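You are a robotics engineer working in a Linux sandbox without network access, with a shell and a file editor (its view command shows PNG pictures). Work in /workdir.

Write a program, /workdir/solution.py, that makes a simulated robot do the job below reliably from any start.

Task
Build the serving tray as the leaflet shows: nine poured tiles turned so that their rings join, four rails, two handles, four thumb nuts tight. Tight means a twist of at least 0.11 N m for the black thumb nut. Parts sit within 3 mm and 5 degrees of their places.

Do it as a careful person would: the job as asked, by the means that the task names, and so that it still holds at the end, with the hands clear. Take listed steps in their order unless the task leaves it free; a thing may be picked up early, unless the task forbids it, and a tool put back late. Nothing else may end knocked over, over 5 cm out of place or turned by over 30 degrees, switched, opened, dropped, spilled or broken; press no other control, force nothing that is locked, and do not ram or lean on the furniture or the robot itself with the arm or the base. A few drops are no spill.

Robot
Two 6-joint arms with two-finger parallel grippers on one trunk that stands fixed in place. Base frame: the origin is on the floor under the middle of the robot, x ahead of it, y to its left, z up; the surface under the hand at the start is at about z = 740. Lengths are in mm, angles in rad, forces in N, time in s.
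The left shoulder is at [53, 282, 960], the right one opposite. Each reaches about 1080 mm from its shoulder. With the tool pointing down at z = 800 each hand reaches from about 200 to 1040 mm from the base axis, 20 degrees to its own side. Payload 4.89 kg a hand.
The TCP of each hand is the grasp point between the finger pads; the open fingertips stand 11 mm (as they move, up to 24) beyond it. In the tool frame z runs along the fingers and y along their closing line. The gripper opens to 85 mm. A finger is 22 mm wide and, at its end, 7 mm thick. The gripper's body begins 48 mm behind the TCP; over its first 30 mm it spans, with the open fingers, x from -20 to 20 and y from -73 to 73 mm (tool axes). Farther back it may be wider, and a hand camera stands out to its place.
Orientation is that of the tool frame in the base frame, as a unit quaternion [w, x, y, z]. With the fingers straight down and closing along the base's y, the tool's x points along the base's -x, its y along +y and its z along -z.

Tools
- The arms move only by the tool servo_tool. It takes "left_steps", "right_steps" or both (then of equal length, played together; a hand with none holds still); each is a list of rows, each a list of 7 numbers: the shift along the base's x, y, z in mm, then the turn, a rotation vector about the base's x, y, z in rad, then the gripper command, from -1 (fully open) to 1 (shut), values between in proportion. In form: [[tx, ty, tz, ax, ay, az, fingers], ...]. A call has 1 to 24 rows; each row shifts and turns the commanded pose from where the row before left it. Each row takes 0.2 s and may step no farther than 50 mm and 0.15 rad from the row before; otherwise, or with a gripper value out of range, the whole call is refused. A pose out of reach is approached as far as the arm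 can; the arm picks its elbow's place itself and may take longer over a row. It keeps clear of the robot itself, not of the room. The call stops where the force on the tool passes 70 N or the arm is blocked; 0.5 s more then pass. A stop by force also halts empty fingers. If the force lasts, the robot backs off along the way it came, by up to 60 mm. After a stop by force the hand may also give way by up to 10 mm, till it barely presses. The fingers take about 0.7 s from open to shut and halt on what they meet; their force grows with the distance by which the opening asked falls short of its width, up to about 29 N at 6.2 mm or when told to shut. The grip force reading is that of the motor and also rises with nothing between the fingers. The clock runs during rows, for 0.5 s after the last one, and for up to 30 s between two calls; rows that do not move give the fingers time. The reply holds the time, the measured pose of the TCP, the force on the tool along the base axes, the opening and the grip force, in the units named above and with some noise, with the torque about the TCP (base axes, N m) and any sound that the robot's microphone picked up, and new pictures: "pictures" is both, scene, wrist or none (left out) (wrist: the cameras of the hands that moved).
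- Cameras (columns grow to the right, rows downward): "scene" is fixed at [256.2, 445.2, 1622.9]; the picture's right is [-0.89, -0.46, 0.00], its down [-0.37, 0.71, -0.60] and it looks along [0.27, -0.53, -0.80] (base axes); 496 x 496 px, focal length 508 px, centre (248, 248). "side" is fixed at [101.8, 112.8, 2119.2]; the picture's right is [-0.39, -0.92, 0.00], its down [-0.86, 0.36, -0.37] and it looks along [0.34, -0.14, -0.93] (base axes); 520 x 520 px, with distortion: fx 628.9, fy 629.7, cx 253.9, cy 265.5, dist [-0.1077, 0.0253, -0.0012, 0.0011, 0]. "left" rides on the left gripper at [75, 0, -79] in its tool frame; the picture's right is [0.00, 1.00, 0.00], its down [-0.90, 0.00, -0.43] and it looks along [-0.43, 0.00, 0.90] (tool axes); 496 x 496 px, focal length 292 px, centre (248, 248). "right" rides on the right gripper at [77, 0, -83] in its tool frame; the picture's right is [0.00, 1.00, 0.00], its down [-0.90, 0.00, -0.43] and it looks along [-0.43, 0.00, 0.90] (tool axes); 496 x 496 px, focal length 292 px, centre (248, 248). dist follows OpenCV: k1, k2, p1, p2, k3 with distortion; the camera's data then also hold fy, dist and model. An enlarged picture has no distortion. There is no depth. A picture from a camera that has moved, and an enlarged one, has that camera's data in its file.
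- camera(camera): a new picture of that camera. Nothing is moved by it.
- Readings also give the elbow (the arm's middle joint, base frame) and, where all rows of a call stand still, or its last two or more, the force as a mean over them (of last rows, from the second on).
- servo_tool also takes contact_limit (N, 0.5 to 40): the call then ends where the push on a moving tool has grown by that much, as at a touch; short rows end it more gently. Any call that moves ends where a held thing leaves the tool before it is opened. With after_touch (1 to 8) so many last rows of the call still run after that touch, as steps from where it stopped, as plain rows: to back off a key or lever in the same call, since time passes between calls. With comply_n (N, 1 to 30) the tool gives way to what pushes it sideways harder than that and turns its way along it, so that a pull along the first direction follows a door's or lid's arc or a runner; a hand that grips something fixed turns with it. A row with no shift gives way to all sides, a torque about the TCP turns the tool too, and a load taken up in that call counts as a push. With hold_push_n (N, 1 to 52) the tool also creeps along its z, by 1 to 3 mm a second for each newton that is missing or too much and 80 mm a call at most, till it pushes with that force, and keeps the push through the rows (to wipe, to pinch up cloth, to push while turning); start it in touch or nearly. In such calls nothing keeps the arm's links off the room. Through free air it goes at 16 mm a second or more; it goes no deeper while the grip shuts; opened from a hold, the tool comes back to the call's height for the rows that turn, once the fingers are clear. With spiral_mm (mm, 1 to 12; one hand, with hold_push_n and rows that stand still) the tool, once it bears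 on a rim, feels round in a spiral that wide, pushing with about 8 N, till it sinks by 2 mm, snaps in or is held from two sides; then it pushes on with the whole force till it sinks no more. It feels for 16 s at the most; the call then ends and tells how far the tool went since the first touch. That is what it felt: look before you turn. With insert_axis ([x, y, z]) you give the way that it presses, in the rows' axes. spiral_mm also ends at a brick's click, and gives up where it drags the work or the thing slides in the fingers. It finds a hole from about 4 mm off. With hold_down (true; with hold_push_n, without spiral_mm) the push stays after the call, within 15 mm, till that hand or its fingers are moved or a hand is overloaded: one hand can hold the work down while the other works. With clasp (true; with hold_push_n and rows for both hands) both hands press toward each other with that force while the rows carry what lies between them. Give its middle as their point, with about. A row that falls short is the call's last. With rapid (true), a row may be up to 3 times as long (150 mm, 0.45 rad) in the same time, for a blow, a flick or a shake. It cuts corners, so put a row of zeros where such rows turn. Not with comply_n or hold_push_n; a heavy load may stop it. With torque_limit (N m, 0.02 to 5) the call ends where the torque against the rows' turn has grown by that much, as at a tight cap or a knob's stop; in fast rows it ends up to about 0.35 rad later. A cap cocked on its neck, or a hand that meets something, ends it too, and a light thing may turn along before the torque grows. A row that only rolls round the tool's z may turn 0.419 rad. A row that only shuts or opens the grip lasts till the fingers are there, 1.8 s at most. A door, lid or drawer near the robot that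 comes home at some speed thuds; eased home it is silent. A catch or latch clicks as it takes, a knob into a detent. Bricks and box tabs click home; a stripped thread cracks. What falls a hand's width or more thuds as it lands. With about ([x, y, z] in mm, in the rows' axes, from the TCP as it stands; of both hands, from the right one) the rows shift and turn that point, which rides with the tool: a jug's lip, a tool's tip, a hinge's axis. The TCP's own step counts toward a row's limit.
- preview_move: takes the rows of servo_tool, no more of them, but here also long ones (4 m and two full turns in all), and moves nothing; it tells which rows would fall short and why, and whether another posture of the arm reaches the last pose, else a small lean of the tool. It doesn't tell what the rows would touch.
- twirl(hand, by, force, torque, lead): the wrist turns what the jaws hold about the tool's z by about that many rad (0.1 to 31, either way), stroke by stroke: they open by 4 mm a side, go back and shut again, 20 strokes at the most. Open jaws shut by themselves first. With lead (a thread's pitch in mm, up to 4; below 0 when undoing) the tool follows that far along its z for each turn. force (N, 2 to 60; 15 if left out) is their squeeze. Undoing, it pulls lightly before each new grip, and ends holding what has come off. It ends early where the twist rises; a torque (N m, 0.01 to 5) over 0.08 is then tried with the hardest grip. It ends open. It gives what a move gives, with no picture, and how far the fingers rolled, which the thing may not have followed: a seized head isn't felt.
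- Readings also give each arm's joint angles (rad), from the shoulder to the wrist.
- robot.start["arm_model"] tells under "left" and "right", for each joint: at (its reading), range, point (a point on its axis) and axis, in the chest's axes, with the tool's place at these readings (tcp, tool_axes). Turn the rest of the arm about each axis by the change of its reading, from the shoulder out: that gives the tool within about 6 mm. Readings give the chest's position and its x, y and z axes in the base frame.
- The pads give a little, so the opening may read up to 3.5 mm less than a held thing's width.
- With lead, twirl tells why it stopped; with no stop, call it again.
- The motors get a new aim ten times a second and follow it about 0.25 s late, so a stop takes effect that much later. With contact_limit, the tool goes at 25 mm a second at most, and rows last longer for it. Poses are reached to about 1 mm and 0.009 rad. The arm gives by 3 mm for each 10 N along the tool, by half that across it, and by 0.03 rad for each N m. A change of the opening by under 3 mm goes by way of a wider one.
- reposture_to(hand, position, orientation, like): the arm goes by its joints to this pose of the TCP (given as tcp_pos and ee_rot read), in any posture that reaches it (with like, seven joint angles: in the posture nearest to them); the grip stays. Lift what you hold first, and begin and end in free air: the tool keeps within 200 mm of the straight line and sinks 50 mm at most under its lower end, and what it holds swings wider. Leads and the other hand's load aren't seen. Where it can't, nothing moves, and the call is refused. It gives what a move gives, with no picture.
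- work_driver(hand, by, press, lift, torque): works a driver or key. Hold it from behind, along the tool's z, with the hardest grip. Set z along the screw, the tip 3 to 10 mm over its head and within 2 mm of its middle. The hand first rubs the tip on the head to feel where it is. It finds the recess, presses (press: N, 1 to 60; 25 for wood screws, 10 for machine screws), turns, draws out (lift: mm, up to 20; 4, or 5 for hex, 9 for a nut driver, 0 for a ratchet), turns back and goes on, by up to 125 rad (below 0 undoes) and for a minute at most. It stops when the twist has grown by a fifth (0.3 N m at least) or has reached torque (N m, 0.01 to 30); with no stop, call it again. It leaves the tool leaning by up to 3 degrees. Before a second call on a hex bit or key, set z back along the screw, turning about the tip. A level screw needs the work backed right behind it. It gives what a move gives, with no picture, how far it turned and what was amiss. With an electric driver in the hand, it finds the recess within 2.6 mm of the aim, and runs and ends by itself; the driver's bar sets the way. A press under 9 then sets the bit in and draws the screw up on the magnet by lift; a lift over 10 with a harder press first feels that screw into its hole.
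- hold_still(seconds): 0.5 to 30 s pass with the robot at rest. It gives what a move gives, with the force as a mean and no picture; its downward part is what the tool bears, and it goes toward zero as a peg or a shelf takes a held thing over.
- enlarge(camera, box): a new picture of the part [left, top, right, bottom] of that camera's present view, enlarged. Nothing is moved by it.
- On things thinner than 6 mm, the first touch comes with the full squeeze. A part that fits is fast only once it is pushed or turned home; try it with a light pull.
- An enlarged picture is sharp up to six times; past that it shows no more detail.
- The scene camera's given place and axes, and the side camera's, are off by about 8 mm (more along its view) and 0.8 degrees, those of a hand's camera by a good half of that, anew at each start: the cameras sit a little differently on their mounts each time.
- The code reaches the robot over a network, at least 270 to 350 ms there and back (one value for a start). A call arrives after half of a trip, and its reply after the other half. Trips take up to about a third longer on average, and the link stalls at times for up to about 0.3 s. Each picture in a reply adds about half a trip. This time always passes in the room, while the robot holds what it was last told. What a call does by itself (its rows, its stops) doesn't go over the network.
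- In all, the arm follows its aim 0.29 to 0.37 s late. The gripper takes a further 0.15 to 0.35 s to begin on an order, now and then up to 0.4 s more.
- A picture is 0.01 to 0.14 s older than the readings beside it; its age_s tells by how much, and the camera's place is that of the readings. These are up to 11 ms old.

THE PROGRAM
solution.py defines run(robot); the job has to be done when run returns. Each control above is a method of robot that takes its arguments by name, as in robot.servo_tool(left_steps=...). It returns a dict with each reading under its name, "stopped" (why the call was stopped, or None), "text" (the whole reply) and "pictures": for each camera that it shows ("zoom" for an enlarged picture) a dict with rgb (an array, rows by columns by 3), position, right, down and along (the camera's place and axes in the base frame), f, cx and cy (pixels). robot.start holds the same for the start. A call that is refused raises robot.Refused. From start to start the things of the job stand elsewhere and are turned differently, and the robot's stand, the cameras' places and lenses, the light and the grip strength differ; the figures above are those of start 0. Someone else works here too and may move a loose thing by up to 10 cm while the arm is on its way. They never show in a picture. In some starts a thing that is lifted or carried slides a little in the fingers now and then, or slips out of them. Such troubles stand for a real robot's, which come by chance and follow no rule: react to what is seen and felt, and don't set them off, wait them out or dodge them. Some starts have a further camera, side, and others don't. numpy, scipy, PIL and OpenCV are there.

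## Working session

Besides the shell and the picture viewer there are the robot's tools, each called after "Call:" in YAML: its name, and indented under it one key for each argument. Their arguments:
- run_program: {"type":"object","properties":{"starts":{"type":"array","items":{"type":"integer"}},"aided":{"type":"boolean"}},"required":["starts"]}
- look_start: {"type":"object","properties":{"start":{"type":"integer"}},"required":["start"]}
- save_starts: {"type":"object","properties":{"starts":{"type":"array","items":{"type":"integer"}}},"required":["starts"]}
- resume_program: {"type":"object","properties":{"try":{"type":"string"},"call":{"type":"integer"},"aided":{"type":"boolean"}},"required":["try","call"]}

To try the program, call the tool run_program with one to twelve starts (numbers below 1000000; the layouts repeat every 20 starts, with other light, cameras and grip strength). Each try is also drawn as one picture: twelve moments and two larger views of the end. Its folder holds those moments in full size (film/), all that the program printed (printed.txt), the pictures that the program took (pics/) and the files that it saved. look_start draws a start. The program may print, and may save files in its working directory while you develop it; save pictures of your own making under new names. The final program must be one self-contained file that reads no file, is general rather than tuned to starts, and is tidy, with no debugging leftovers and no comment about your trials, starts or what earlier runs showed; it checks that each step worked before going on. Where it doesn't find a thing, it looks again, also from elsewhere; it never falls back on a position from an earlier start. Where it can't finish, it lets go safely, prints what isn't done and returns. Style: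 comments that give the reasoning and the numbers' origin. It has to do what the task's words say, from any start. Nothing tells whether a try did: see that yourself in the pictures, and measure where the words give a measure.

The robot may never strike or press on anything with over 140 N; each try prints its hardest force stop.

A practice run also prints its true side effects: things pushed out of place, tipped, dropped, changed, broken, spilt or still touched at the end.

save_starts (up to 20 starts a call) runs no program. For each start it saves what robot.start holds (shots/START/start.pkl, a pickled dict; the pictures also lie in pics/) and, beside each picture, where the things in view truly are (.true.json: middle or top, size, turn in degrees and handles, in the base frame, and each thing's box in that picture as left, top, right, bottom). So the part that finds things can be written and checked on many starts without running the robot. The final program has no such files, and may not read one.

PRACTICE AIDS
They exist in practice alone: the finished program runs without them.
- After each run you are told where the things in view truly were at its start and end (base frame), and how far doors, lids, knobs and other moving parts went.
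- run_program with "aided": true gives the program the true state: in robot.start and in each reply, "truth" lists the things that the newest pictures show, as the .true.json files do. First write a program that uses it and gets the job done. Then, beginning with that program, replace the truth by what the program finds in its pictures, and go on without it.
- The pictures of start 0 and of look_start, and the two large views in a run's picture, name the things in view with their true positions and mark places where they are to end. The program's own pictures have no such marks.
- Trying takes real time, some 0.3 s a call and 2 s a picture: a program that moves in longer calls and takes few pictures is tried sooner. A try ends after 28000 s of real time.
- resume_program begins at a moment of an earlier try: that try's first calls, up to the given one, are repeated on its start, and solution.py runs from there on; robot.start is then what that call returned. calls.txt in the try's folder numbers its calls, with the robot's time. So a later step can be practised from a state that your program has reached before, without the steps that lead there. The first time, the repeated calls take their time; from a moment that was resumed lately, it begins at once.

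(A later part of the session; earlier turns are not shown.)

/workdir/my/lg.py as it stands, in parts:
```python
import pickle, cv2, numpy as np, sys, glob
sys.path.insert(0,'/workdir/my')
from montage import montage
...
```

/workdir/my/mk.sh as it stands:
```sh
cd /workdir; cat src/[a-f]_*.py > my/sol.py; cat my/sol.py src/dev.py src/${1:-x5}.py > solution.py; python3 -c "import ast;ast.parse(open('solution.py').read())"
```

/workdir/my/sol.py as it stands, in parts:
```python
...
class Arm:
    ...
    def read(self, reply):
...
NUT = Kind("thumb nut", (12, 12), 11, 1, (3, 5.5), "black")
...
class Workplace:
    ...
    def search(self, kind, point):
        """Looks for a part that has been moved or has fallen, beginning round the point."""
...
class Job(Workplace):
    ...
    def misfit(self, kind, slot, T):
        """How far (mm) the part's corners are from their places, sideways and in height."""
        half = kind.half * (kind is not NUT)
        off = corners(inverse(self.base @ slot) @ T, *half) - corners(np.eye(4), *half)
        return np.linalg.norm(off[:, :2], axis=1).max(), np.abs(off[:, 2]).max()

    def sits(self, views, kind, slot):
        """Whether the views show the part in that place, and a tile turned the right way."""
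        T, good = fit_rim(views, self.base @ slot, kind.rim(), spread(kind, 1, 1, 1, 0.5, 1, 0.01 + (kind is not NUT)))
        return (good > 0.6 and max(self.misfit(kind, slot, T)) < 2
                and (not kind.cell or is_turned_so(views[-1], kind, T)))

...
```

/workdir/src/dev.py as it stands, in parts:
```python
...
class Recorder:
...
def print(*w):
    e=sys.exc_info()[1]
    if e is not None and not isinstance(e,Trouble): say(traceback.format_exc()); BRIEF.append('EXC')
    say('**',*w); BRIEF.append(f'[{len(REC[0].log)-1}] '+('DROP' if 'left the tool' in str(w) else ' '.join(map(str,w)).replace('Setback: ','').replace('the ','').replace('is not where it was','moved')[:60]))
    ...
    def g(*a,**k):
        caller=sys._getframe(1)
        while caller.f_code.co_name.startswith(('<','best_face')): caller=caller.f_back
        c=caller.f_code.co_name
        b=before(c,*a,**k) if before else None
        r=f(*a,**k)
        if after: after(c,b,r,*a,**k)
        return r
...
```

```bash
cd /workdir && python3 - <<'E'
import glob,re,collections
import numpy as np
G=collections.defaultdict(list)
for f in glob.glob('runs/0[23][0-9]_start*/dev.txt'):
    if int(f[5:8]) not in (26,27,32): continue
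    L=open(f).read().split('\n')
    for i,l in enumerate(L):
        m=re.search(r'rim sits (\w+ ?\w*) \[.* g(\d\.\d+)',l)
        if m:
            mf=re.search(r'misfit \[(.*)\]',L[i+1])
            G[m[1].strip()].append((float(m[2]),max(map(float,mf[1].split())) if mf else -1))
for k,v in G.items():
    v=np.array(v); print(k,len(v),'g lowest',np.sort(v[:,0])[:10],'misfit top',np.sort(v[:,1])[::-1][:8])
E
grep -h "down False" runs/02[67]*/dev.txt runs/032*/dev.txt; grep -h "down True" runs/02[67]*/dev.txt runs/032*/dev.txt | awk '{print $NF}' | sort | uniq -c
```

```text
middle tile 27 g lowest [0.91 0.92 0.92 0.92 0.92 0.93 0.93 0.93 0.93 0.93] misfit top [1.6 1.6 1.5 1.4 1.4 1.3 1.3 1.3]
edge tile 102 g lowest [0.85 0.9  0.9  0.91 0.91 0.92 0.92 0.93 0.94 0.94] misfit top [1.9 1.9 1.9 1.7 1.7 1.7 1.6 1.6]
corner tile 96 g lowest [0.89 0.9  0.9  0.9  0.91 0.91 0.91 0.91 0.92 0.92] misfit top [1.9 1.8 1.7 1.7 1.6 1.6 1.6 1.6]
lower rail 48 g lowest [0.78 0.78 0.79 0.79 0.8  0.8  0.8  0.8  0.81 0.81] misfit top [1.5 1.4 1.2 1.2 1.1 1.1 1.  1. ]
upper rail 50 g lowest [0.63 0.88 0.9  0.9  0.9  0.9  0.91 0.91 0.91 0.91] misfit top [7.6 2.9 1.5 1.4 1.4 1.3 1.1 1. ]
handle 48 g lowest [0.85 0.86 0.87 0.87 0.87 0.87 0.87 0.87 0.88 0.88] misfit top [1.4 1.3 1.2 1.2 1.1 1.1 1.1 1.1]
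thumb nut 96 g lowest [0.59 0.66 0.7  0.7  0.71 0.72 0.73 0.73 0.73 0.73] misfit top [1.4 1.  0.9 0.9 0.8 0.8 0.8 0.7]
[352 864s]     down False 4.6 calls 3
[264 562s]     down False 2.7 calls 3
[314 673s]     down False 4.6 calls 3
[341 749s]     down False 4.0 calls 3
    193 0
     35 1
      2 2
      8 3
```

```bash
cd /workdir && python3 - <<'E'
import sys; sys.path.insert(0,'/workdir/my'); from ed import *
sub("""        return (good > 0.6 and max(self.misfit(kind, slot, T)) < 2
""","""        # A rail that is down at one end only still fits along much of its rim; the stud hides some of a nut's.
        return (good > (0.6 if kind is NUT else 0.75) and max(self.misfit(kind, slot, T)) < 2
""")
E
sh my/mk.sh x5
```

```text
(no output)
```

Call:
run_program:
  starts: [300,301,302,303,304,305,306,307,308,309,310,311]

```text
start 300: the program ran to its end; ended at 1924 s after 590 calls; force stops 0; side effects: none; picture: runs/033_start300/film.png
truly, at the start (base frame, mm): 
truly, at the end (base frame, mm): studded base middle [578.0, -53.0, 762.0], turned 2.0 degrees; gold tile middle [578.0, -53.0, 757.0], turned -88.0 degrees; teal tile middle [577.0, 0.0, 757.0], turned 2.0 degrees; teal tile middle [580.0, -106.0, 757.0], turned -178.0 degrees; teal tile middle [631.0, -51.0, 757.0], turned -88.0 degrees; teal tile middle [525.0, -54.0, 757.0], turned 92.0 degrees; blue tile middle [633.0, -104.0, 757.0], turned -88.0 degrees; blue tile middle [630.0, 1.0, 757.0], turned 2.0 degrees; blue tile middle [527.0, -108.0, 757.0], turned -178.0 degrees; blue tile middle [524.0, -1.0, 757.0], turned 92.0 degrees; walnut rail middle [487.0, -55.0, 761.0], turned 92.0 degrees; walnut rail middle [670.0, -50.0, 761.0], turned 92.0 degrees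; walnut rail middle [580.0, -144.0, 761.0], turned -178.0 degrees; walnut rail middle [576.0, 39.0, 761.0], turned -178.0 degrees; gold handle middle [576.0, 38.0, 788.0], turned 1.0 degrees; gold handle middle [582.0, -143.0, 788.0], turned -178.0 degrees
left to do: 0 | [70] middle tile moved. [312] DROP [352] on a close look lower rail is other sort. [365] upper rail has been laid down anew. [386] upper rail has been laid down anew. [590] The tray is built: every part was seen in its place, and all

start 301: the program ran to its end; ended at 1800 s after 554 calls; force stops 0; side effects: none; picture: runs/033_start301/film.png
truly, at the start (base frame, mm): 
truly, at the end (base frame, mm): studded base middle [603.0, 73.0, 762.0], turned -87.0 degrees; gold tile middle [604.0, 73.0, 757.0], turned -87.0 degrees; teal tile middle [601.0, 126.0, 757.0], turned 3.0 degrees; teal tile middle [550.0, 70.0, 757.0], turned 93.0 degrees; teal tile middle [607.0, 20.0, 757.0], turned -177.0 degrees; teal tile middle [657.0, 75.0, 757.0], turned -87.0 degrees; blue tile middle [653.0, 129.0, 757.0], turned 3.0 degrees; blue tile middle [548.0, 123.0, 757.0], turned 93.0 degrees; blue tile middle [660.0, 23.0, 757.0], turned -87.0 degrees; blue tile middle [553.0, 17.0, 757.0], turned -177.0 degrees; walnut rail middle [694.0, 77.0, 761.0], turned 93.0 degrees; walnut rail middle [512.0, 68.0, 761.0], turned 93.0 degrees; walnut rail middle [599.0, 164.0, 761.0], turned -177.0 degrees; walnut rail middle [607.0, -18.0, 761.0], turned -177.0 degrees; gold handle middle [599.0, 164.0, 788.0], turned 3.0 degrees; gold handle middle [607.0, -18.0, 788.0], turned -178.0 degrees
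left to do: 0 | [70] middle tile moved. [104] DROP [221] DROP [426] DROP [554] The tray is built: every part was seen in its place, and all

start 302: the program ran to its end; ended at 1703 s after 488 calls; force stops 0; side effects: none; picture: runs/033_start302/film.png
truly, at the start (base frame, mm): 
truly, at the end (base frame, mm): studded base middle [629.0, 86.0, 762.0], turned -92.0 degrees; gold tile middle [630.0, 86.0, 757.0], turned 178.0 degrees; teal tile middle [683.0, 84.0, 757.0], turned -92.0 degrees; teal tile middle [628.0, 33.0, 757.0], turned 178.0 degrees; teal tile middle [631.0, 139.0, 757.0], turned -2.0 degrees; teal tile middle [577.0, 88.0, 757.0], turned 88.0 degrees; blue tile middle [684.0, 137.0, 757.0], turned -2.0 degrees; blue tile middle [680.0, 31.0, 757.0], turned -92.0 degrees; blue tile middle [574.0, 35.0, 757.0], turned 178.0 degrees; blue tile middle [578.0, 141.0, 757.0], turned 88.0 degrees; walnut rail middle [538.0, 90.0, 761.0], turned -92.0 degrees; walnut rail middle [720.0, 83.0, 761.0], turned -92.0 degrees; walnut rail middle [626.0, -5.0, 761.0], turned 178.0 degrees; walnut rail middle [633.0, 178.0, 761.0], turned 178.0 degrees; gold handle middle [632.0, 178.0, 788.0], turned 178.0 degrees; gold handle middle [627.0, -5.0, 788.0], turned -2.0 degrees
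left to do: 0 | [97] DROP [488] The tray is built: every part was seen in its place, and all

start 303: the program ran to its end; ended at 1654 s after 485 calls; force stops 0; side effects: none; picture: runs/033_start303/film.png
truly, at the start (base frame, mm): 
truly, at the end (base frame, mm): studded base middle [597.0, 80.0, 762.0], turned -90.0 degrees; gold tile middle [598.0, 80.0, 757.0], turned 0.0 degrees; teal tile middle [651.0, 80.0, 757.0], turned -90.0 degrees; teal tile middle [597.0, 27.0, 757.0], turned 180.0 degrees; teal tile middle [598.0, 134.0, 757.0], turned 0.0 degrees; teal tile middle [545.0, 80.0, 757.0], turned 90.0 degrees; blue tile middle [650.0, 27.0, 757.0], turned -90.0 degrees; blue tile middle [651.0, 133.0, 757.0], turned 0.0 degrees; blue tile middle [544.0, 133.0, 757.0], turned 90.0 degrees; blue tile middle [544.0, 27.0, 757.0], turned 180.0 degrees; walnut rail middle [506.0, 81.0, 761.0], turned -90.0 degrees; walnut rail middle [689.0, 79.0, 761.0], turned -90.0 degrees; walnut rail middle [597.0, 172.0, 761.0], turned 180.0 degrees; walnut rail middle [597.0, -11.0, 761.0], turned 180.0 degrees; gold handle middle [598.0, 172.0, 788.0], turned 180.0 degrees; gold handle middle [597.0, -11.0, 788.0], turned 179.0 degrees
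left to do: 0 | [485] The tray is built: every part was seen in its place, and all

start 304: the program ran to its end; ended at 1644 s after 483 calls; force stops 0; side effects: none; picture: runs/033_start304/film.png
truly, at the start (base frame, mm): 
truly, at the end (base frame, mm): studded base middle [663.0, 1.0, 762.0], turned -86.0 degrees; gold tile middle [663.0, 1.0, 757.0], turned 94.0 degrees; teal tile middle [667.0, -52.0, 757.0], turned -176.0 degrees; teal tile middle [611.0, -3.0, 757.0], turned 94.0 degrees; teal tile middle [716.0, 5.0, 757.0], turned -86.0 degrees; teal tile middle [659.0, 54.0, 757.0], turned 4.0 degrees; blue tile middle [720.0, -48.0, 757.0], turned -86.0 degrees; blue tile middle [606.0, 50.0, 757.0], turned 94.0 degrees; blue tile middle [614.0, -56.0, 757.0], turned -176.0 degrees; blue tile middle [712.0, 58.0, 757.0], turned 4.0 degrees; walnut rail middle [754.0, 8.0, 761.0], turned -86.0 degrees; walnut rail middle [572.0, -6.0, 761.0], turned -86.0 degrees; walnut rail middle [669.0, -90.0, 761.0], turned -176.0 degrees; walnut rail middle [657.0, 92.0, 761.0], turned -175.0 degrees; gold handle middle [657.0, 92.0, 788.0], turned 4.0 degrees; gold handle middle [669.0, -90.0, 788.0], turned -175.0 degrees
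left to do: 0 | [253] on a close look lower rail is other sort. [483] The tray is built: every part was seen in its place, and all

start 305: the program ran to its end; ended at 1793 s after 516 calls; force stops 0; side effects: none; picture: runs/033_start305/film.png
truly, at the start (base frame, mm): 
truly, at the end (base frame, mm): studded base middle [710.0, 34.0, 762.0], turned -92.0 degrees; gold tile middle [711.0, 34.0, 757.0], turned 178.0 degrees; teal tile middle [764.0, 32.0, 757.0], turned -93.0 degrees; teal tile middle [709.0, -19.0, 757.0], turned 178.0 degrees; teal tile middle [713.0, 87.0, 757.0], turned -2.0 degrees; teal tile middle [658.0, 36.0, 757.0], turned 88.0 degrees; blue tile middle [655.0, -16.0, 757.0], turned 178.0 degrees; blue tile middle [660.0, 89.0, 757.0], turned 88.0 degrees; blue tile middle [766.0, 85.0, 757.0], turned -2.0 degrees; blue tile middle [762.0, -21.0, 757.0], turned -92.0 degrees; walnut rail middle [619.0, 38.0, 761.0], turned 87.0 degrees; walnut rail middle [802.0, 30.0, 761.0], turned -92.0 degrees; walnut rail middle [715.0, 125.0, 761.0], turned 178.0 degrees; walnut rail middle [706.0, -57.0, 761.0], turned 177.0 degrees; gold handle middle [715.0, 125.0, 788.0], turned 178.0 degrees; gold handle middle [707.0, -56.0, 788.0], turned -2.0 degrees
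left to do: 0 | [143] edge tile moved. [516] The tray is built: every part was seen in its place, and all

start 306: the program ran to its end; ended at 1682 s after 516 calls; force stops 0; side effects: none; picture: runs/033_start306/film.png
truly, at the start (base frame, mm): 
truly, at the end (base frame, mm): studded base middle [560.0, 44.0, 762.0], turned 86.0 degrees; gold tile middle [560.0, 45.0, 757.0], turned -94.0 degrees; teal tile middle [557.0, -9.0, 757.0], turned 176.0 degrees; teal tile middle [564.0, 97.0, 757.0], turned -3.0 degrees; teal tile middle [613.0, 41.0, 757.0], turned -94.0 degrees; teal tile middle [507.0, 47.0, 757.0], turned 86.0 degrees; blue tile middle [617.0, 94.0, 757.0], turned -4.0 degrees; blue tile middle [510.0, 100.0, 757.0], turned 86.0 degrees; blue tile middle [610.0, -12.0, 757.0], turned -94.0 degrees; blue tile middle [504.0, -6.0, 757.0], turned 176.0 degrees; walnut rail middle [469.0, 50.0, 761.0], turned 86.0 degrees; walnut rail middle [651.0, 39.0, 761.0], turned -93.0 degrees; walnut rail middle [565.0, 136.0, 761.0], turned 176.0 degrees; walnut rail middle [554.0, -47.0, 761.0], turned 176.0 degrees; gold handle middle [566.0, 136.0, 788.0], turned 176.0 degrees; gold handle middle [555.0, -47.0, 788.0], turned 176.0 degrees
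left to do: 0 | [105] edge tile moved. [516] The tray is built: every part was seen in its place, and all

start 307: the program ran to its end; ended at 1745 s after 520 calls; force stops 0; side effects: none; picture: runs/033_start307/film.png
truly, at the start (base frame, mm): 
truly, at the end (base frame, mm): studded base middle [585.0, 21.0, 762.0], turned -90.0 degrees; gold tile middle [585.0, 21.0, 757.0], turned 90.0 degrees; teal tile middle [585.0, -32.0, 757.0], turned 180.0 degrees; teal tile middle [586.0, 75.0, 757.0], turned 0.0 degrees; teal tile middle [638.0, 21.0, 757.0], turned -90.0 degrees; teal tile middle [532.0, 21.0, 757.0], turned 90.0 degrees; blue tile middle [532.0, -31.0, 757.0], turned 180.0 degrees; blue tile middle [532.0, 75.0, 757.0], turned 90.0 degrees; blue tile middle [638.0, 74.0, 757.0], turned -1.0 degrees; blue tile middle [638.0, -32.0, 757.0], turned -90.0 degrees; walnut rail middle [493.0, 22.0, 761.0], turned -90.0 degrees; walnut rail middle [677.0, 21.0, 761.0], turned -90.0 degrees; walnut rail middle [585.0, 113.0, 761.0], turned 180.0 degrees; walnut rail middle [585.0, -70.0, 761.0], turned 180.0 degrees; gold handle middle [586.0, 112.0, 788.0], turned 180.0 degrees; gold handle middle [585.0, -70.0, 788.0], turned 180.0 degrees
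left to do: 0 | [165] corner tile moved. [520] The tray is built: every part was seen in its place, and all

start 308: the program ran to its end; ended at 1600 s after 457 calls; force stops 0; side effects: none; picture: runs/033_start308/film.png
truly, at the start (base frame, mm): 
truly, at the end (base frame, mm): studded base middle [605.0, -67.0, 762.0], turned -92.0 degrees; gold tile middle [605.0, -68.0, 757.0], turned -2.0 degrees; teal tile middle [551.0, -66.0, 757.0], turned 88.0 degrees; teal tile middle [607.0, -14.0, 757.0], turned -2.0 degrees; teal tile middle [603.0, -121.0, 757.0], turned 178.0 degrees; teal tile middle [658.0, -70.0, 757.0], turned -92.0 degrees; blue tile middle [660.0, -17.0, 757.0], turned -2.0 degrees; blue tile middle [656.0, -122.0, 757.0], turned -92.0 degrees; blue tile middle [550.0, -119.0, 757.0], turned 178.0 degrees; blue tile middle [554.0, -13.0, 757.0], turned 88.0 degrees; walnut rail middle [696.0, -71.0, 761.0], turned -92.0 degrees; walnut rail middle [513.0, -64.0, 761.0], turned -92.0 degrees; walnut rail middle [602.0, -159.0, 761.0], turned 178.0 degrees; walnut rail middle [608.0, 24.0, 761.0], turned 178.0 degrees; gold handle middle [608.0, 24.0, 788.0], turned 178.0 degrees; gold handle middle [602.0, -159.0, 788.0], turned -2.0 degrees
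left to do: 0 | [457] The tray is built: every part was seen in its place, and all

start 309: the program ran to its end; ended at 1864 s after 571 calls; force stops 0; side effects: none; picture: runs/033_start309/film.png
truly, at the start (base frame, mm): 
truly, at the end (base frame, mm): studded base middle [609.0, 37.0, 762.0], turned -93.0 degrees; gold tile middle [610.0, 38.0, 757.0], turned 87.0 degrees; teal tile middle [663.0, 34.0, 757.0], turned -93.0 degrees; teal tile middle [613.0, 90.0, 757.0], turned -3.0 degrees; teal tile middle [607.0, -16.0, 757.0], turned 177.0 degrees; teal tile middle [557.0, 41.0, 757.0], turned 87.0 degrees; blue tile middle [665.0, 87.0, 757.0], turned -3.0 degrees; blue tile middle [554.0, -12.0, 757.0], turned 177.0 degrees; blue tile middle [660.0, -19.0, 757.0], turned -93.0 degrees; blue tile middle [560.0, 93.0, 757.0], turned 87.0 degrees; walnut rail middle [518.0, 42.0, 761.0], turned -93.0 degrees; walnut rail middle [701.0, 33.0, 761.0], turned 87.0 degrees; walnut rail middle [604.0, -54.0, 761.0], turned 177.0 degrees; walnut rail middle [614.0, 129.0, 761.0], turned 177.0 degrees; gold handle middle [614.0, 129.0, 788.0], turned 177.0 degrees; gold handle middle [605.0, -53.0, 788.0], turned -3.0 degrees
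left to do: 0 | [80] middle tile moved. [312] DROP [332] fingers met something beside lower rail. [353] upper rail has been laid down anew. [571] The tray is built: every part was seen in its place, and all

start 310: the program ran to its end; ended at 1803 s after 564 calls; force stops 0; side effects: none; picture: runs/033_start310/film.png
truly, at the start (base frame, mm): 
truly, at the end (base frame, mm): studded base middle [555.0, 139.0, 762.0], turned -82.0 degrees; gold tile middle [555.0, 139.0, 757.0], turned 98.0 degrees; teal tile middle [502.0, 131.0, 757.0], turned 98.0 degrees; teal tile middle [563.0, 86.0, 757.0], turned -172.0 degrees; teal tile middle [608.0, 147.0, 757.0], turned -82.0 degrees; teal tile middle [547.0, 192.0, 757.0], turned 8.0 degrees; blue tile middle [495.0, 184.0, 757.0], turned 98.0 degrees; blue tile middle [600.0, 199.0, 757.0], turned 8.0 degrees; blue tile middle [615.0, 94.0, 757.0], turned -82.0 degrees; blue tile middle [510.0, 79.0, 757.0], turned -172.0 degrees; walnut rail middle [645.0, 152.0, 761.0], turned 98.0 degrees; walnut rail middle [465.0, 125.0, 761.0], turned 98.0 degrees; walnut rail middle [541.0, 230.0, 761.0], turned -172.0 degrees; walnut rail middle [567.0, 48.0, 761.0], turned -172.0 degrees; gold handle middle [542.0, 229.0, 788.0], turned -172.0 degrees; gold handle middle [568.0, 49.0, 788.0], turned -172.0 degrees
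left to do: 0 | [115] DROP [172] DROP [564] The tray is built: every part was seen in its place, and all

start 311: the program ran to its end; ended at 1802 s after 544 calls; force stops 0; side effects: none; picture: runs/033_start311/film.png
truly, at the start (base frame, mm): 
truly, at the end (base frame, mm): studded base middle [654.0, -74.0, 762.0], turned -88.0 degrees; gold tile middle [655.0, -75.0, 757.0], turned -178.0 degrees; teal tile middle [707.0, -72.0, 757.0], turned -88.0 degrees; teal tile middle [652.0, -21.0, 757.0], turned 2.0 degrees; teal tile middle [601.0, -76.0, 757.0], turned 92.0 degrees; teal tile middle [656.0, -127.0, 757.0], turned -178.0 degrees; blue tile middle [603.0, -129.0, 757.0], turned -178.0 degrees; blue tile middle [705.0, -19.0, 757.0], turned 2.0 degrees; blue tile middle [709.0, -125.0, 757.0], turned -88.0 degrees; blue tile middle [599.0, -24.0, 757.0], turned 92.0 degrees; walnut rail middle [746.0, -71.0, 761.0], turned 92.0 degrees; walnut rail middle [563.0, -77.0, 761.0], turned 92.0 degrees; walnut rail middle [650.0, 17.0, 761.0], turned -178.0 degrees; walnut rail middle [657.0, -166.0, 761.0], turned -178.0 degrees; gold handle middle [650.0, 16.0, 788.0], turned 2.0 degrees; gold handle middle [658.0, -165.0, 788.0], turned 2.0 degrees
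left to do: 0 | [200] DROP [246] DROP [264] DROP [544] The tray is built: every part was seen in its place, and all
```

```bash
cd /workdir; for s in $(seq 300 311); do echo -n "$s:"$(grep -c "twirl.*torque asked" runs/033_start$s/dev.txt)" "; done; echo; cat my/ev.sh; sh my/ev.sh 033_start300 | cut -c1-200 | sed -n 1,70p
```

```text
300:4 301:4 302:4 303:4 304:4 305:4 306:4 307:4 308:4 309:4 310:4 311:4 
grep -E "INJECT|Setback|examined|SET_RIGHT|DRAG|PUT_DOWN|MAKE_WAY|SLIDE|TIGHTEN|move (set_right)" /workdir/runs/$1/dev.txt | grep -v "injected" | sed -E 's/ [0-9]+s\]/]/; s/\*\* Setback://; s/\(stopped in row.*\)//; s/  +/ /g' | cut -c1-${2:-120}
[70] the middle tile is not where it was.
[81] examined True middle tile [ 470.7 -357.3 740.6] tilt 0 roll 0 on table True
[109] examined True edge tile [ 471.8 -222.2 740.6] tilt 0 roll 0 on table True
[312] the right arm was stopped .
[324] examined True lower rail [585. 153.5 740.6] tilt 0 roll 0 on table True
[352] on a close look the lower rail is the other sort.
[355] SET_RIGHT
[359] move set_right free off [ 1.6 -2.4 -0.6] F [-0.13 -0.01 -0.17] M [-0.02 -0.01 -0.01] w 19.9
[359] PUT_DOWN
[365] the upper rail has been laid down anew.
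[376] examined True lower rail [532.2 177. 750.6] tilt 90 roll -90 on table True
[376] SET_RIGHT
[380] move set_right free off [-0.5 0.3 0.8] F [-0.08 -0.03 -0.28] M [ 0.01 -0.03 -0.01] w 17.8
[380] PUT_DOWN
[386] the upper rail has been laid down anew.
[397] examined True upper rail [513.8 193.9 740.6] tilt 0 roll 0 on table True
[484] TIGHTEN
[513] TIGHTEN
[546] TIGHTEN
[574] TIGHTEN
```

View /workdir/runs/033_start300/film.png

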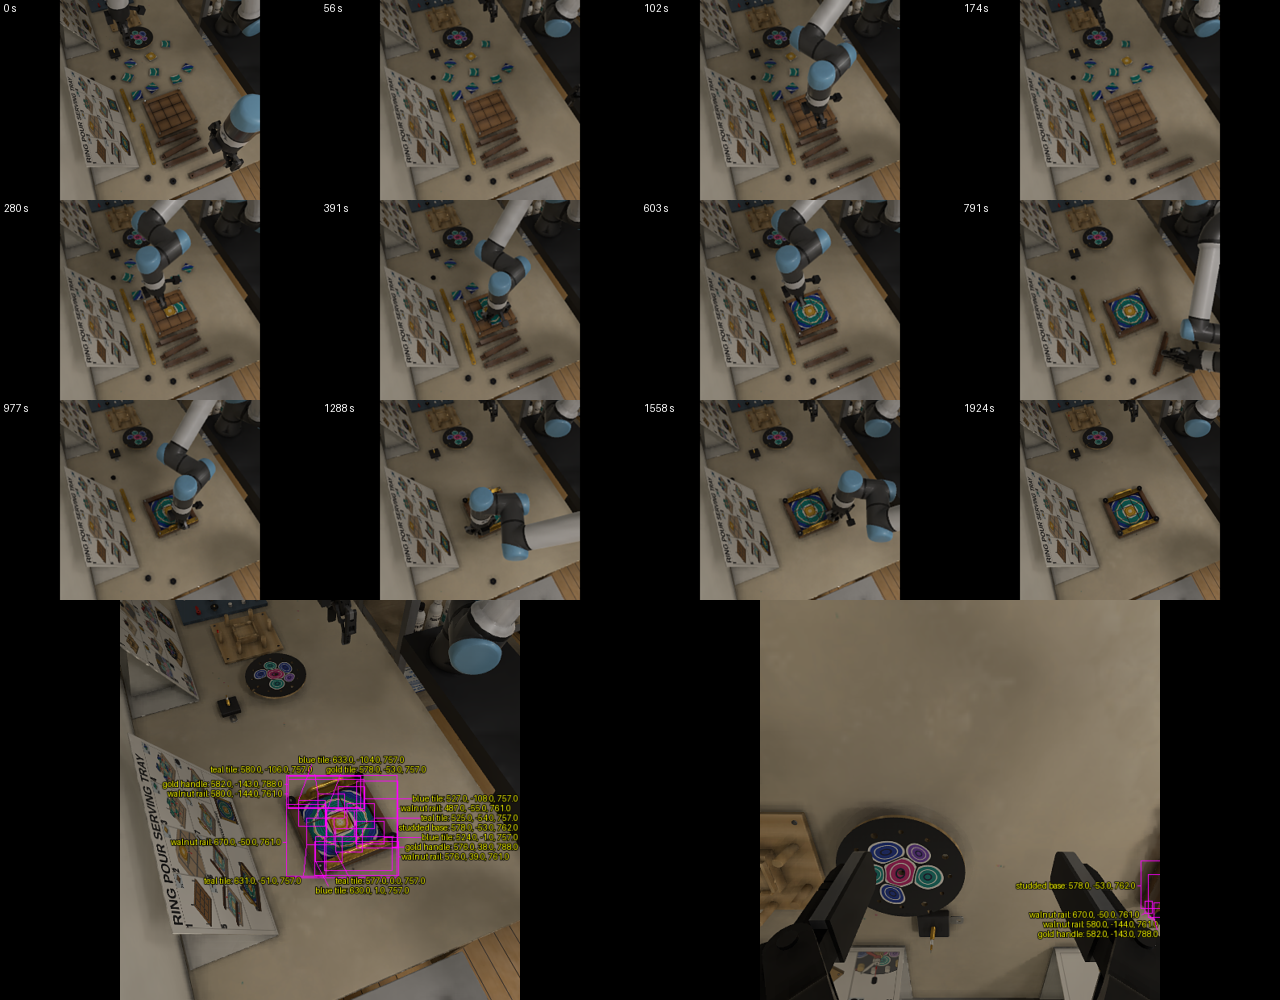

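Call:
run_program:
  starts: [312,313,314,315,316,317,318,319,320,321,322,323]

```text
start 312: the program ran to its end; ended at 1764 s after 510 calls; force stops 0; side effects: none; picture: runs/034_start312/film.png
truly, at the start (base frame, mm): 
truly, at the end (base frame, mm): studded base middle [631.0, 92.0, 762.0], turned -93.0 degrees; gold tile middle [631.0, 92.0, 757.0], turned -3.0 degrees; teal tile middle [629.0, 40.0, 757.0], turned 177.0 degrees; teal tile middle [684.0, 90.0, 757.0], turned -93.0 degrees; teal tile middle [634.0, 145.0, 757.0], turned -3.0 degrees; teal tile middle [578.0, 94.0, 757.0], turned 88.0 degrees; blue tile middle [686.0, 143.0, 757.0], turned -3.0 degrees; blue tile middle [576.0, 42.0, 757.0], turned 177.0 degrees; blue tile middle [682.0, 37.0, 757.0], turned -93.0 degrees; blue tile middle [581.0, 148.0, 757.0], turned 87.0 degrees; walnut rail middle [722.0, 89.0, 761.0], turned -93.0 degrees; walnut rail middle [540.0, 97.0, 761.0], turned -93.0 degrees; walnut rail middle [635.0, 184.0, 761.0], turned 177.0 degrees; walnut rail middle [627.0, 1.0, 761.0], turned 177.0 degrees; gold handle middle [635.0, 184.0, 788.0], turned -3.0 degrees; gold handle middle [626.0, 2.0, 788.0], turned -2.0 degrees
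left to do: 0 | [197] DROP [510] The tray is built: every part was seen in its place, and all

start 313: the program ran to its end; ended at 1590 s after 462 calls; force stops 0; side effects: none; picture: runs/034_start313/film.png
truly, at the start (base frame, mm): 
truly, at the end (base frame, mm): studded base middle [602.0, 33.0, 762.0], turned -92.0 degrees; gold tile middle [603.0, 33.0, 757.0], turned -2.0 degrees; teal tile middle [601.0, -20.0, 757.0], turned 178.0 degrees; teal tile middle [550.0, 35.0, 757.0], turned 88.0 degrees; teal tile middle [604.0, 86.0, 757.0], turned -2.0 degrees; teal tile middle [656.0, 31.0, 757.0], turned -92.0 degrees; blue tile middle [654.0, -22.0, 757.0], turned -92.0 degrees; blue tile middle [657.0, 84.0, 757.0], turned -2.0 degrees; blue tile middle [548.0, -18.0, 757.0], turned 178.0 degrees; blue tile middle [551.0, 88.0, 757.0], turned 88.0 degrees; walnut rail middle [511.0, 36.0, 761.0], turned -92.0 degrees; walnut rail middle [693.0, 29.0, 761.0], turned -92.0 degrees; walnut rail middle [605.0, 124.0, 761.0], turned 178.0 degrees; walnut rail middle [600.0, -58.0, 761.0], turned 178.0 degrees; gold handle middle [606.0, 124.0, 788.0], turned -2.0 degrees; gold handle middle [600.0, -58.0, 788.0], turned -2.0 degrees
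left to do: 0 | [462] The tray is built: every part was seen in its place, and all

start 314: the program ran to its end; ended at 1660 s after 471 calls; force stops 0; side effects: none; picture: runs/034_start314/film.png
truly, at the start (base frame, mm): 
truly, at the end (base frame, mm): studded base middle [674.0, -11.0, 762.0], turned -91.0 degrees; gold tile middle [674.0, -11.0, 757.0], turned -1.0 degrees; teal tile middle [673.0, -64.0, 757.0], turned 179.0 degrees; teal tile middle [675.0, 42.0, 757.0], turned -1.0 degrees; teal tile middle [621.0, -10.0, 757.0], turned 89.0 degrees; teal tile middle [727.0, -12.0, 757.0], turned -91.0 degrees; blue tile middle [727.0, 41.0, 757.0], turned -1.0 degrees; blue tile middle [622.0, 43.0, 757.0], turned 89.0 degrees; blue tile middle [620.0, -63.0, 757.0], turned 179.0 degrees; blue tile middle [726.0, -65.0, 757.0], turned -91.0 degrees; walnut rail middle [765.0, -13.0, 761.0], turned -91.0 degrees; walnut rail middle [582.0, -9.0, 761.0], turned -91.0 degrees; walnut rail middle [676.0, 80.0, 761.0], turned 179.0 degrees; walnut rail middle [672.0, -103.0, 761.0], turned 179.0 degrees; gold handle middle [676.0, 80.0, 788.0], turned -1.0 degrees; gold handle middle [672.0, -102.0, 788.0], turned -1.0 degrees
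left to do: 0 | [139] edge tile had to be dragged clear. [471] The tray is built: every part was seen in its place, and all

start 315: the program ran to its end; ended at 1631 s after 471 calls; force stops 0; side effects: none; picture: runs/034_start315/film.png
truly, at the start (base frame, mm): 
truly, at the end (base frame, mm): studded base middle [719.0, 91.0, 762.0], turned -95.0 degrees; gold tile middle [720.0, 91.0, 757.0], turned -95.0 degrees; teal tile middle [715.0, 38.0, 757.0], turned 175.0 degrees; teal tile middle [724.0, 143.0, 757.0], turned -5.0 degrees; teal tile middle [772.0, 86.0, 757.0], turned -95.0 degrees; teal tile middle [667.0, 95.0, 757.0], turned 85.0 degrees; blue tile middle [768.0, 33.0, 757.0], turned -95.0 degrees; blue tile middle [777.0, 139.0, 757.0], turned -5.0 degrees; blue tile middle [662.0, 43.0, 757.0], turned 175.0 degrees; blue tile middle [672.0, 148.0, 757.0], turned 85.0 degrees; walnut rail middle [629.0, 99.0, 761.0], turned -95.0 degrees; walnut rail middle [810.0, 82.0, 761.0], turned 85.0 degrees; walnut rail middle [728.0, 182.0, 761.0], turned 175.0 degrees; walnut rail middle [712.0, 0.0, 761.0], turned 175.0 degrees; gold handle middle [728.0, 182.0, 788.0], turned -5.0 degrees; gold handle middle [711.0, 1.0, 788.0], turned 175.0 degrees
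left to do: 0 | [471] The tray is built: every part was seen in its place, and all

start 316: the program ran to its end; ended at 1789 s after 525 calls; force stops 0; side effects: none; picture: runs/034_start316/film.png
truly, at the start (base frame, mm): 
truly, at the end (base frame, mm): studded base middle [553.0, 43.0, 762.0], turned -86.0 degrees; gold tile middle [553.0, 42.0, 757.0], turned 5.0 degrees; teal tile middle [548.0, 95.0, 757.0], turned 4.0 degrees; teal tile middle [606.0, 47.0, 757.0], turned -85.0 degrees; teal tile middle [500.0, 38.0, 757.0], turned 94.0 degrees; teal tile middle [557.0, -10.0, 757.0], turned -176.0 degrees; blue tile middle [601.0, 99.0, 757.0], turned 4.0 degrees; blue tile middle [496.0, 91.0, 757.0], turned 95.0 degrees; blue tile middle [504.0, -15.0, 757.0], turned -176.0 degrees; blue tile middle [609.0, -6.0, 757.0], turned -86.0 degrees; walnut rail middle [461.0, 35.0, 761.0], turned 95.0 degrees; walnut rail middle [644.0, 49.0, 761.0], turned -86.0 degrees; walnut rail middle [546.0, 134.0, 761.0], turned -175.0 degrees; walnut rail middle [560.0, -49.0, 761.0], turned -176.0 degrees; gold handle middle [546.0, 134.0, 788.0], turned 5.0 degrees; gold handle middle [559.0, -49.0, 788.0], turned 4.0 degrees
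left to do: 0 | [111] DROP [481] DROP [525] The tray is built: every part was seen in its place, and all

start 317: the program ran to its end; ended at 1693 s after 491 calls; force stops 0; side effects: none; picture: runs/034_start317/film.png
truly, at the start (base frame, mm): 
truly, at the end (base frame, mm): studded base middle [715.0, 32.0, 762.0], turned -89.0 degrees; gold tile middle [715.0, 32.0, 757.0], turned -179.0 degrees; teal tile middle [717.0, -21.0, 757.0], turned -179.0 degrees; teal tile middle [769.0, 33.0, 757.0], turned -89.0 degrees; teal tile middle [662.0, 31.0, 757.0], turned 91.0 degrees; teal tile middle [715.0, 86.0, 757.0], turned 1.0 degrees; blue tile middle [663.0, -22.0, 757.0], turned -179.0 degrees; blue tile middle [769.0, -20.0, 757.0], turned -89.0 degrees; blue tile middle [661.0, 84.0, 757.0], turned 92.0 degrees; blue tile middle [767.0, 86.0, 757.0], turned 1.0 degrees; walnut rail middle [624.0, 31.0, 761.0], turned 91.0 degrees; walnut rail middle [807.0, 34.0, 761.0], turned 91.0 degrees; walnut rail middle [714.0, 124.0, 761.0], turned -179.0 degrees; walnut rail middle [717.0, -59.0, 761.0], turned -179.0 degrees; gold handle middle [714.0, 124.0, 788.0], turned 1.0 degrees; gold handle middle [716.0, -58.0, 788.0], turned 1.0 degrees
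left to do: 0 | [72] middle tile moved. [491] The tray is built: every part was seen in its place, and all

start 318: the program ran to its end; ended at 1813 s after 534 calls; force stops 0; side effects: none; picture: runs/034_start318/film.png
truly, at the start (base frame, mm): 
truly, at the end (base frame, mm): studded base middle [619.0, 35.0, 762.0], turned -88.0 degrees; gold tile middle [619.0, 35.0, 757.0], turned -178.0 degrees; teal tile middle [672.0, 36.0, 757.0], turned -88.0 degrees; teal tile middle [617.0, 88.0, 757.0], turned 2.0 degrees; teal tile middle [566.0, 33.0, 757.0], turned 92.0 degrees; teal tile middle [621.0, -18.0, 757.0], turned -178.0 degrees; blue tile middle [674.0, -16.0, 757.0], turned -88.0 degrees; blue tile middle [568.0, -20.0, 757.0], turned -178.0 degrees; blue tile middle [564.0, 86.0, 757.0], turned 92.0 degrees; blue tile middle [671.0, 90.0, 757.0], turned 2.0 degrees; walnut rail middle [528.0, 31.0, 761.0], turned 92.0 degrees; walnut rail middle [710.0, 38.0, 761.0], turned 92.0 degrees; walnut rail middle [616.0, 126.0, 761.0], turned -178.0 degrees; walnut rail middle [622.0, -57.0, 761.0], turned -178.0 degrees; gold handle middle [615.0, 125.0, 788.0], turned -178.0 degrees; gold handle middle [622.0, -56.0, 788.0], turned 2.0 degrees
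left to do: 0 | [201] DROP [401] thumb nut moved. [534] The tray is built: every part was seen in its place, and all

start 319: the program ran to its end; ended at 1643 s after 480 calls; force stops 0; side effects: none; picture: runs/034_start319/film.png
truly, at the start (base frame, mm): 
truly, at the end (base frame, mm): studded base middle [645.0, 137.0, 762.0], turned -88.0 degrees; gold tile middle [646.0, 137.0, 757.0], turned 92.0 degrees; teal tile middle [592.0, 135.0, 757.0], turned 92.0 degrees; teal tile middle [644.0, 190.0, 757.0], turned 2.0 degrees; teal tile middle [698.0, 139.0, 757.0], turned -88.0 degrees; teal tile middle [647.0, 84.0, 757.0], turned -178.0 degrees; blue tile middle [700.0, 86.0, 757.0], turned -88.0 degrees; blue tile middle [696.0, 192.0, 757.0], turned 2.0 degrees; blue tile middle [590.0, 189.0, 757.0], turned 92.0 degrees; blue tile middle [594.0, 82.0, 757.0], turned -178.0 degrees; walnut rail middle [736.0, 141.0, 761.0], turned 92.0 degrees; walnut rail middle [554.0, 135.0, 761.0], turned 92.0 degrees; walnut rail middle [642.0, 229.0, 761.0], turned -178.0 degrees; walnut rail middle [648.0, 46.0, 761.0], turned -178.0 degrees; gold handle middle [642.0, 228.0, 788.0], turned -178.0 degrees; gold handle middle [648.0, 47.0, 788.0], turned 2.0 degrees
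left to do: 0 | [167] corner tile moved. [480] The tray is built: every part was seen in its place, and all

start 320: the program ran to its end; ended at 1592 s after 481 calls; force stops 0; side effects: none; picture: runs/034_start320/film.png
truly, at the start (base frame, mm): 
truly, at the end (base frame, mm): studded base middle [578.0, -54.0, 762.0], turned 2.0 degrees; gold tile middle [579.0, -54.0, 757.0], turned -88.0 degrees; teal tile middle [577.0, -1.0, 757.0], turned 2.0 degrees; teal tile middle [580.0, -107.0, 757.0], turned -178.0 degrees; teal tile middle [632.0, -52.0, 757.0], turned -88.0 degrees; teal tile middle [526.0, -56.0, 757.0], turned 92.0 degrees; blue tile middle [633.0, -105.0, 757.0], turned -88.0 degrees; blue tile middle [630.0, 0.0, 757.0], turned 2.0 degrees; blue tile middle [527.0, -109.0, 757.0], turned -178.0 degrees; blue tile middle [524.0, -3.0, 757.0], turned 92.0 degrees; walnut rail middle [487.0, -57.0, 761.0], turned 92.0 degrees; walnut rail middle [669.0, -51.0, 761.0], turned 92.0 degrees; walnut rail middle [575.0, 37.0, 761.0], turned -178.0 degrees; walnut rail middle [581.0, -146.0, 761.0], turned -178.0 degrees; gold handle middle [576.0, 37.0, 788.0], turned 2.0 degrees; gold handle middle [581.0, -146.0, 788.0], turned -178.0 degrees
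left to do: 0 | [70] middle tile moved. [481] The tray is built: every part was seen in its place, and all

start 321: the program ran to its end; ended at 1725 s after 498 calls; force stops 0; side effects: none; picture: runs/034_start321/film.png
truly, at the start (base frame, mm): 
truly, at the end (base frame, mm): studded base middle [601.0, 71.0, 762.0], turned -88.0 degrees; gold tile middle [601.0, 71.0, 757.0], turned 2.0 degrees; teal tile middle [599.0, 124.0, 757.0], turned 2.0 degrees; teal tile middle [548.0, 69.0, 757.0], turned 92.0 degrees; teal tile middle [603.0, 18.0, 757.0], turned -178.0 degrees; teal tile middle [654.0, 73.0, 757.0], turned -88.0 degrees; blue tile middle [652.0, 126.0, 757.0], turned 2.0 degrees; blue tile middle [546.0, 122.0, 757.0], turned 92.0 degrees; blue tile middle [656.0, 20.0, 757.0], turned -88.0 degrees; blue tile middle [550.0, 17.0, 757.0], turned -178.0 degrees; walnut rail middle [692.0, 74.0, 761.0], turned 92.0 degrees; walnut rail middle [509.0, 68.0, 761.0], turned 92.0 degrees; walnut rail middle [597.0, 163.0, 761.0], turned -178.0 degrees; walnut rail middle [604.0, -20.0, 761.0], turned -178.0 degrees; gold handle middle [597.0, 162.0, 788.0], turned 2.0 degrees; gold handle middle [604.0, -20.0, 788.0], turned 2.0 degrees
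left to do: 0 | [118] DROP [216] corner tile moved. [358] DROP [498] The tray is built: every part was seen in its place, and all

start 322: the program ran to its end; ended at 1594 s after 462 calls; force stops 0; side effects: none; picture: runs/034_start322/film.png
truly, at the start (base frame, mm): 
truly, at the end (base frame, mm): studded base middle [630.0, 88.0, 762.0], turned -92.0 degrees; gold tile middle [630.0, 87.0, 757.0], turned 178.0 degrees; teal tile middle [683.0, 86.0, 757.0], turned -92.0 degrees; teal tile middle [629.0, 34.0, 757.0], turned 178.0 degrees; teal tile middle [632.0, 141.0, 757.0], turned -2.0 degrees; teal tile middle [577.0, 89.0, 757.0], turned 88.0 degrees; blue tile middle [685.0, 139.0, 757.0], turned -2.0 degrees; blue tile middle [682.0, 33.0, 757.0], turned -92.0 degrees; blue tile middle [576.0, 36.0, 757.0], turned 178.0 degrees; blue tile middle [579.0, 142.0, 757.0], turned 88.0 degrees; walnut rail middle [539.0, 91.0, 761.0], turned -92.0 degrees; walnut rail middle [722.0, 85.0, 761.0], turned -92.0 degrees; walnut rail middle [633.0, 179.0, 761.0], turned 178.0 degrees; walnut rail middle [628.0, -4.0, 761.0], turned 178.0 degrees; gold handle middle [633.0, 179.0, 788.0], turned 179.0 degrees; gold handle middle [628.0, -4.0, 788.0], turned -2.0 degrees
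left to do: 0 | [462] The tray is built: every part was seen in its place, and all

start 323: the program ran to its end; ended at 2372 s after 768 calls; force stops 0; side effects: none; picture: runs/034_start323/film.png
truly, at the start (base frame, mm): 
truly, at the end (base frame, mm): studded base middle [596.0, 81.0, 762.0], turned -90.0 degrees; gold tile middle [597.0, 80.0, 757.0], turned 0.0 degrees; teal tile middle [650.0, 80.0, 757.0], turned -90.0 degrees; teal tile middle [597.0, 28.0, 757.0], turned 180.0 degrees; teal tile middle [597.0, 134.0, 757.0], turned 0.0 degrees; teal tile middle [543.0, 81.0, 757.0], turned 90.0 degrees; blue tile middle [650.0, 27.0, 757.0], turned -91.0 degrees; blue tile middle [650.0, 134.0, 757.0], turned 0.0 degrees; blue tile middle [544.0, 134.0, 757.0], turned 90.0 degrees; blue tile middle [544.0, 28.0, 757.0], turned 180.0 degrees; walnut rail middle [505.0, 81.0, 761.0], turned 90.0 degrees; walnut rail middle [687.0, 80.0, 761.0], turned 90.0 degrees; walnut rail middle [596.0, -11.0, 761.0], turned 0.0 degrees; walnut rail middle [597.0, 172.0, 761.0], turned 180.0 degrees; gold handle middle [597.0, 172.0, 788.0], turned 180.0 degrees; gold handle middle [596.0, -10.0, 788.0], turned 0.0 degrees
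left to do: 0 | [84] DROP [233] DROP [297] lower rail moved. [319] DROP [370] DROP [392] upper rail has been laid down anew. [407] upper rail moved. [768] The tray is built: every part was seen in its place, and all
```

```bash
cd /workdir; for s in $(seq 312 323); do echo -n "$s:"$(grep -c "twirl.*torque asked" runs/034_start$s/dev.txt)" "; done; echo; sh my/ev.sh 034_start323 | cut -c1-200 | sed -n 1,90p; echo; sh my/ev.sh 034_start318
```

```text
312:4 313:4 314:4 315:4 316:4 317:4 318:4 319:4 320:4 321:4 322:4 323:4 
[66] MAKE_WAY
[71] PUT_DOWN
[84] the right arm was stopped .
[96] examined True middle tile [ 585.7 -249.3 740.2] tilt 0 roll 0 on table True
[233] the right arm was stopped .
[245] examined True corner tile [460.3 16.8 740.2] tilt 0 roll 0 on table True
[297] the lower rail is not where it was.
[308] examined True lower rail [511.4 292.9 740.2] tilt 0 roll 0 on table True
[319] the left arm was stopped .
[331] examined True lower rail [589.4 195.1 752.1] tilt 15 roll 14 on table False
[331] SET_RIGHT
[335] move set_right free off [0. 0.5 0.3] F [ 0.03 -0.04 -0.5 ] M [ 0.03 -0.01 -0.01] w 20.3
[335] PUT_DOWN
[370] the left arm was stopped .
[382] examined True upper rail [543.2 400.3 750.2] tilt 90 roll 90 on table True
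[382] SET_RIGHT
[386] move set_right free off [-0.3 0.3 1. ] F [ 0.04 0.06 -0.55] M [-0.02 0. -0.03] w 18.1
[386] PUT_DOWN
[392] the upper rail has been laid down anew.
[401] examined True upper rail [418.8 335. 740.2] tilt 0 roll 0 on table True
[407] the upper rail is not where it was.
[418] examined True upper rail [610.8 411.4 740.2] tilt 0 roll 0 on table True
[428] the left arm was stopped .
[440] examined True upper rail [613. 391.1 750.2] tilt 90 roll 90 on table True
[440] SET_RIGHT
[444] move set_right free off [0.5 0.7 0.7] F [ 0.14 0. -0.26] M [ 0.01 -0.01 0. ] w 18.1
[444] PUT_DOWN
[450] the upper rail has been laid down anew.
[459] examined True upper rail [318.9 211.4 740.2] tilt 0 roll 0 on table True
[514] the handle sits askew in the fingers.
[515] PUT_DOWN
[524] there is no room to put the handle down.
[525] PUT_DOWN
[534] there is no room to put the handle down.
[535] PUT_DOWN
[544] there is no room to put the handle down.
[545] PUT_DOWN
[554] there is no room to put the handle down.
[555] PUT_DOWN
[564] there is no room to put the handle down.
[565] PUT_DOWN
[574] there is no room to put the handle down.
[575] PUT_DOWN
[584] there is no room to put the handle down.
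[585] PUT_DOWN
[594] there is no room to put the handle down.
[595] PUT_DOWN
[657] TIGHTEN
[682] TIGHTEN
[711] TIGHTEN
[723] MAKE_WAY
[728] PUT_DOWN
[752] TIGHTEN

[201] the right arm was stopped .
[213] examined True corner tile [ 430.5 -207.7 740.1] tilt 0 roll 0 on table True
[401] the thumb nut is not where it was.
[412] examined True thumb nut [691.4 347.9 740.1] tilt 0 roll 0 on table True
[430] TIGHTEN
[458] TIGHTEN
[488] TIGHTEN
[518] TIGHTEN
```

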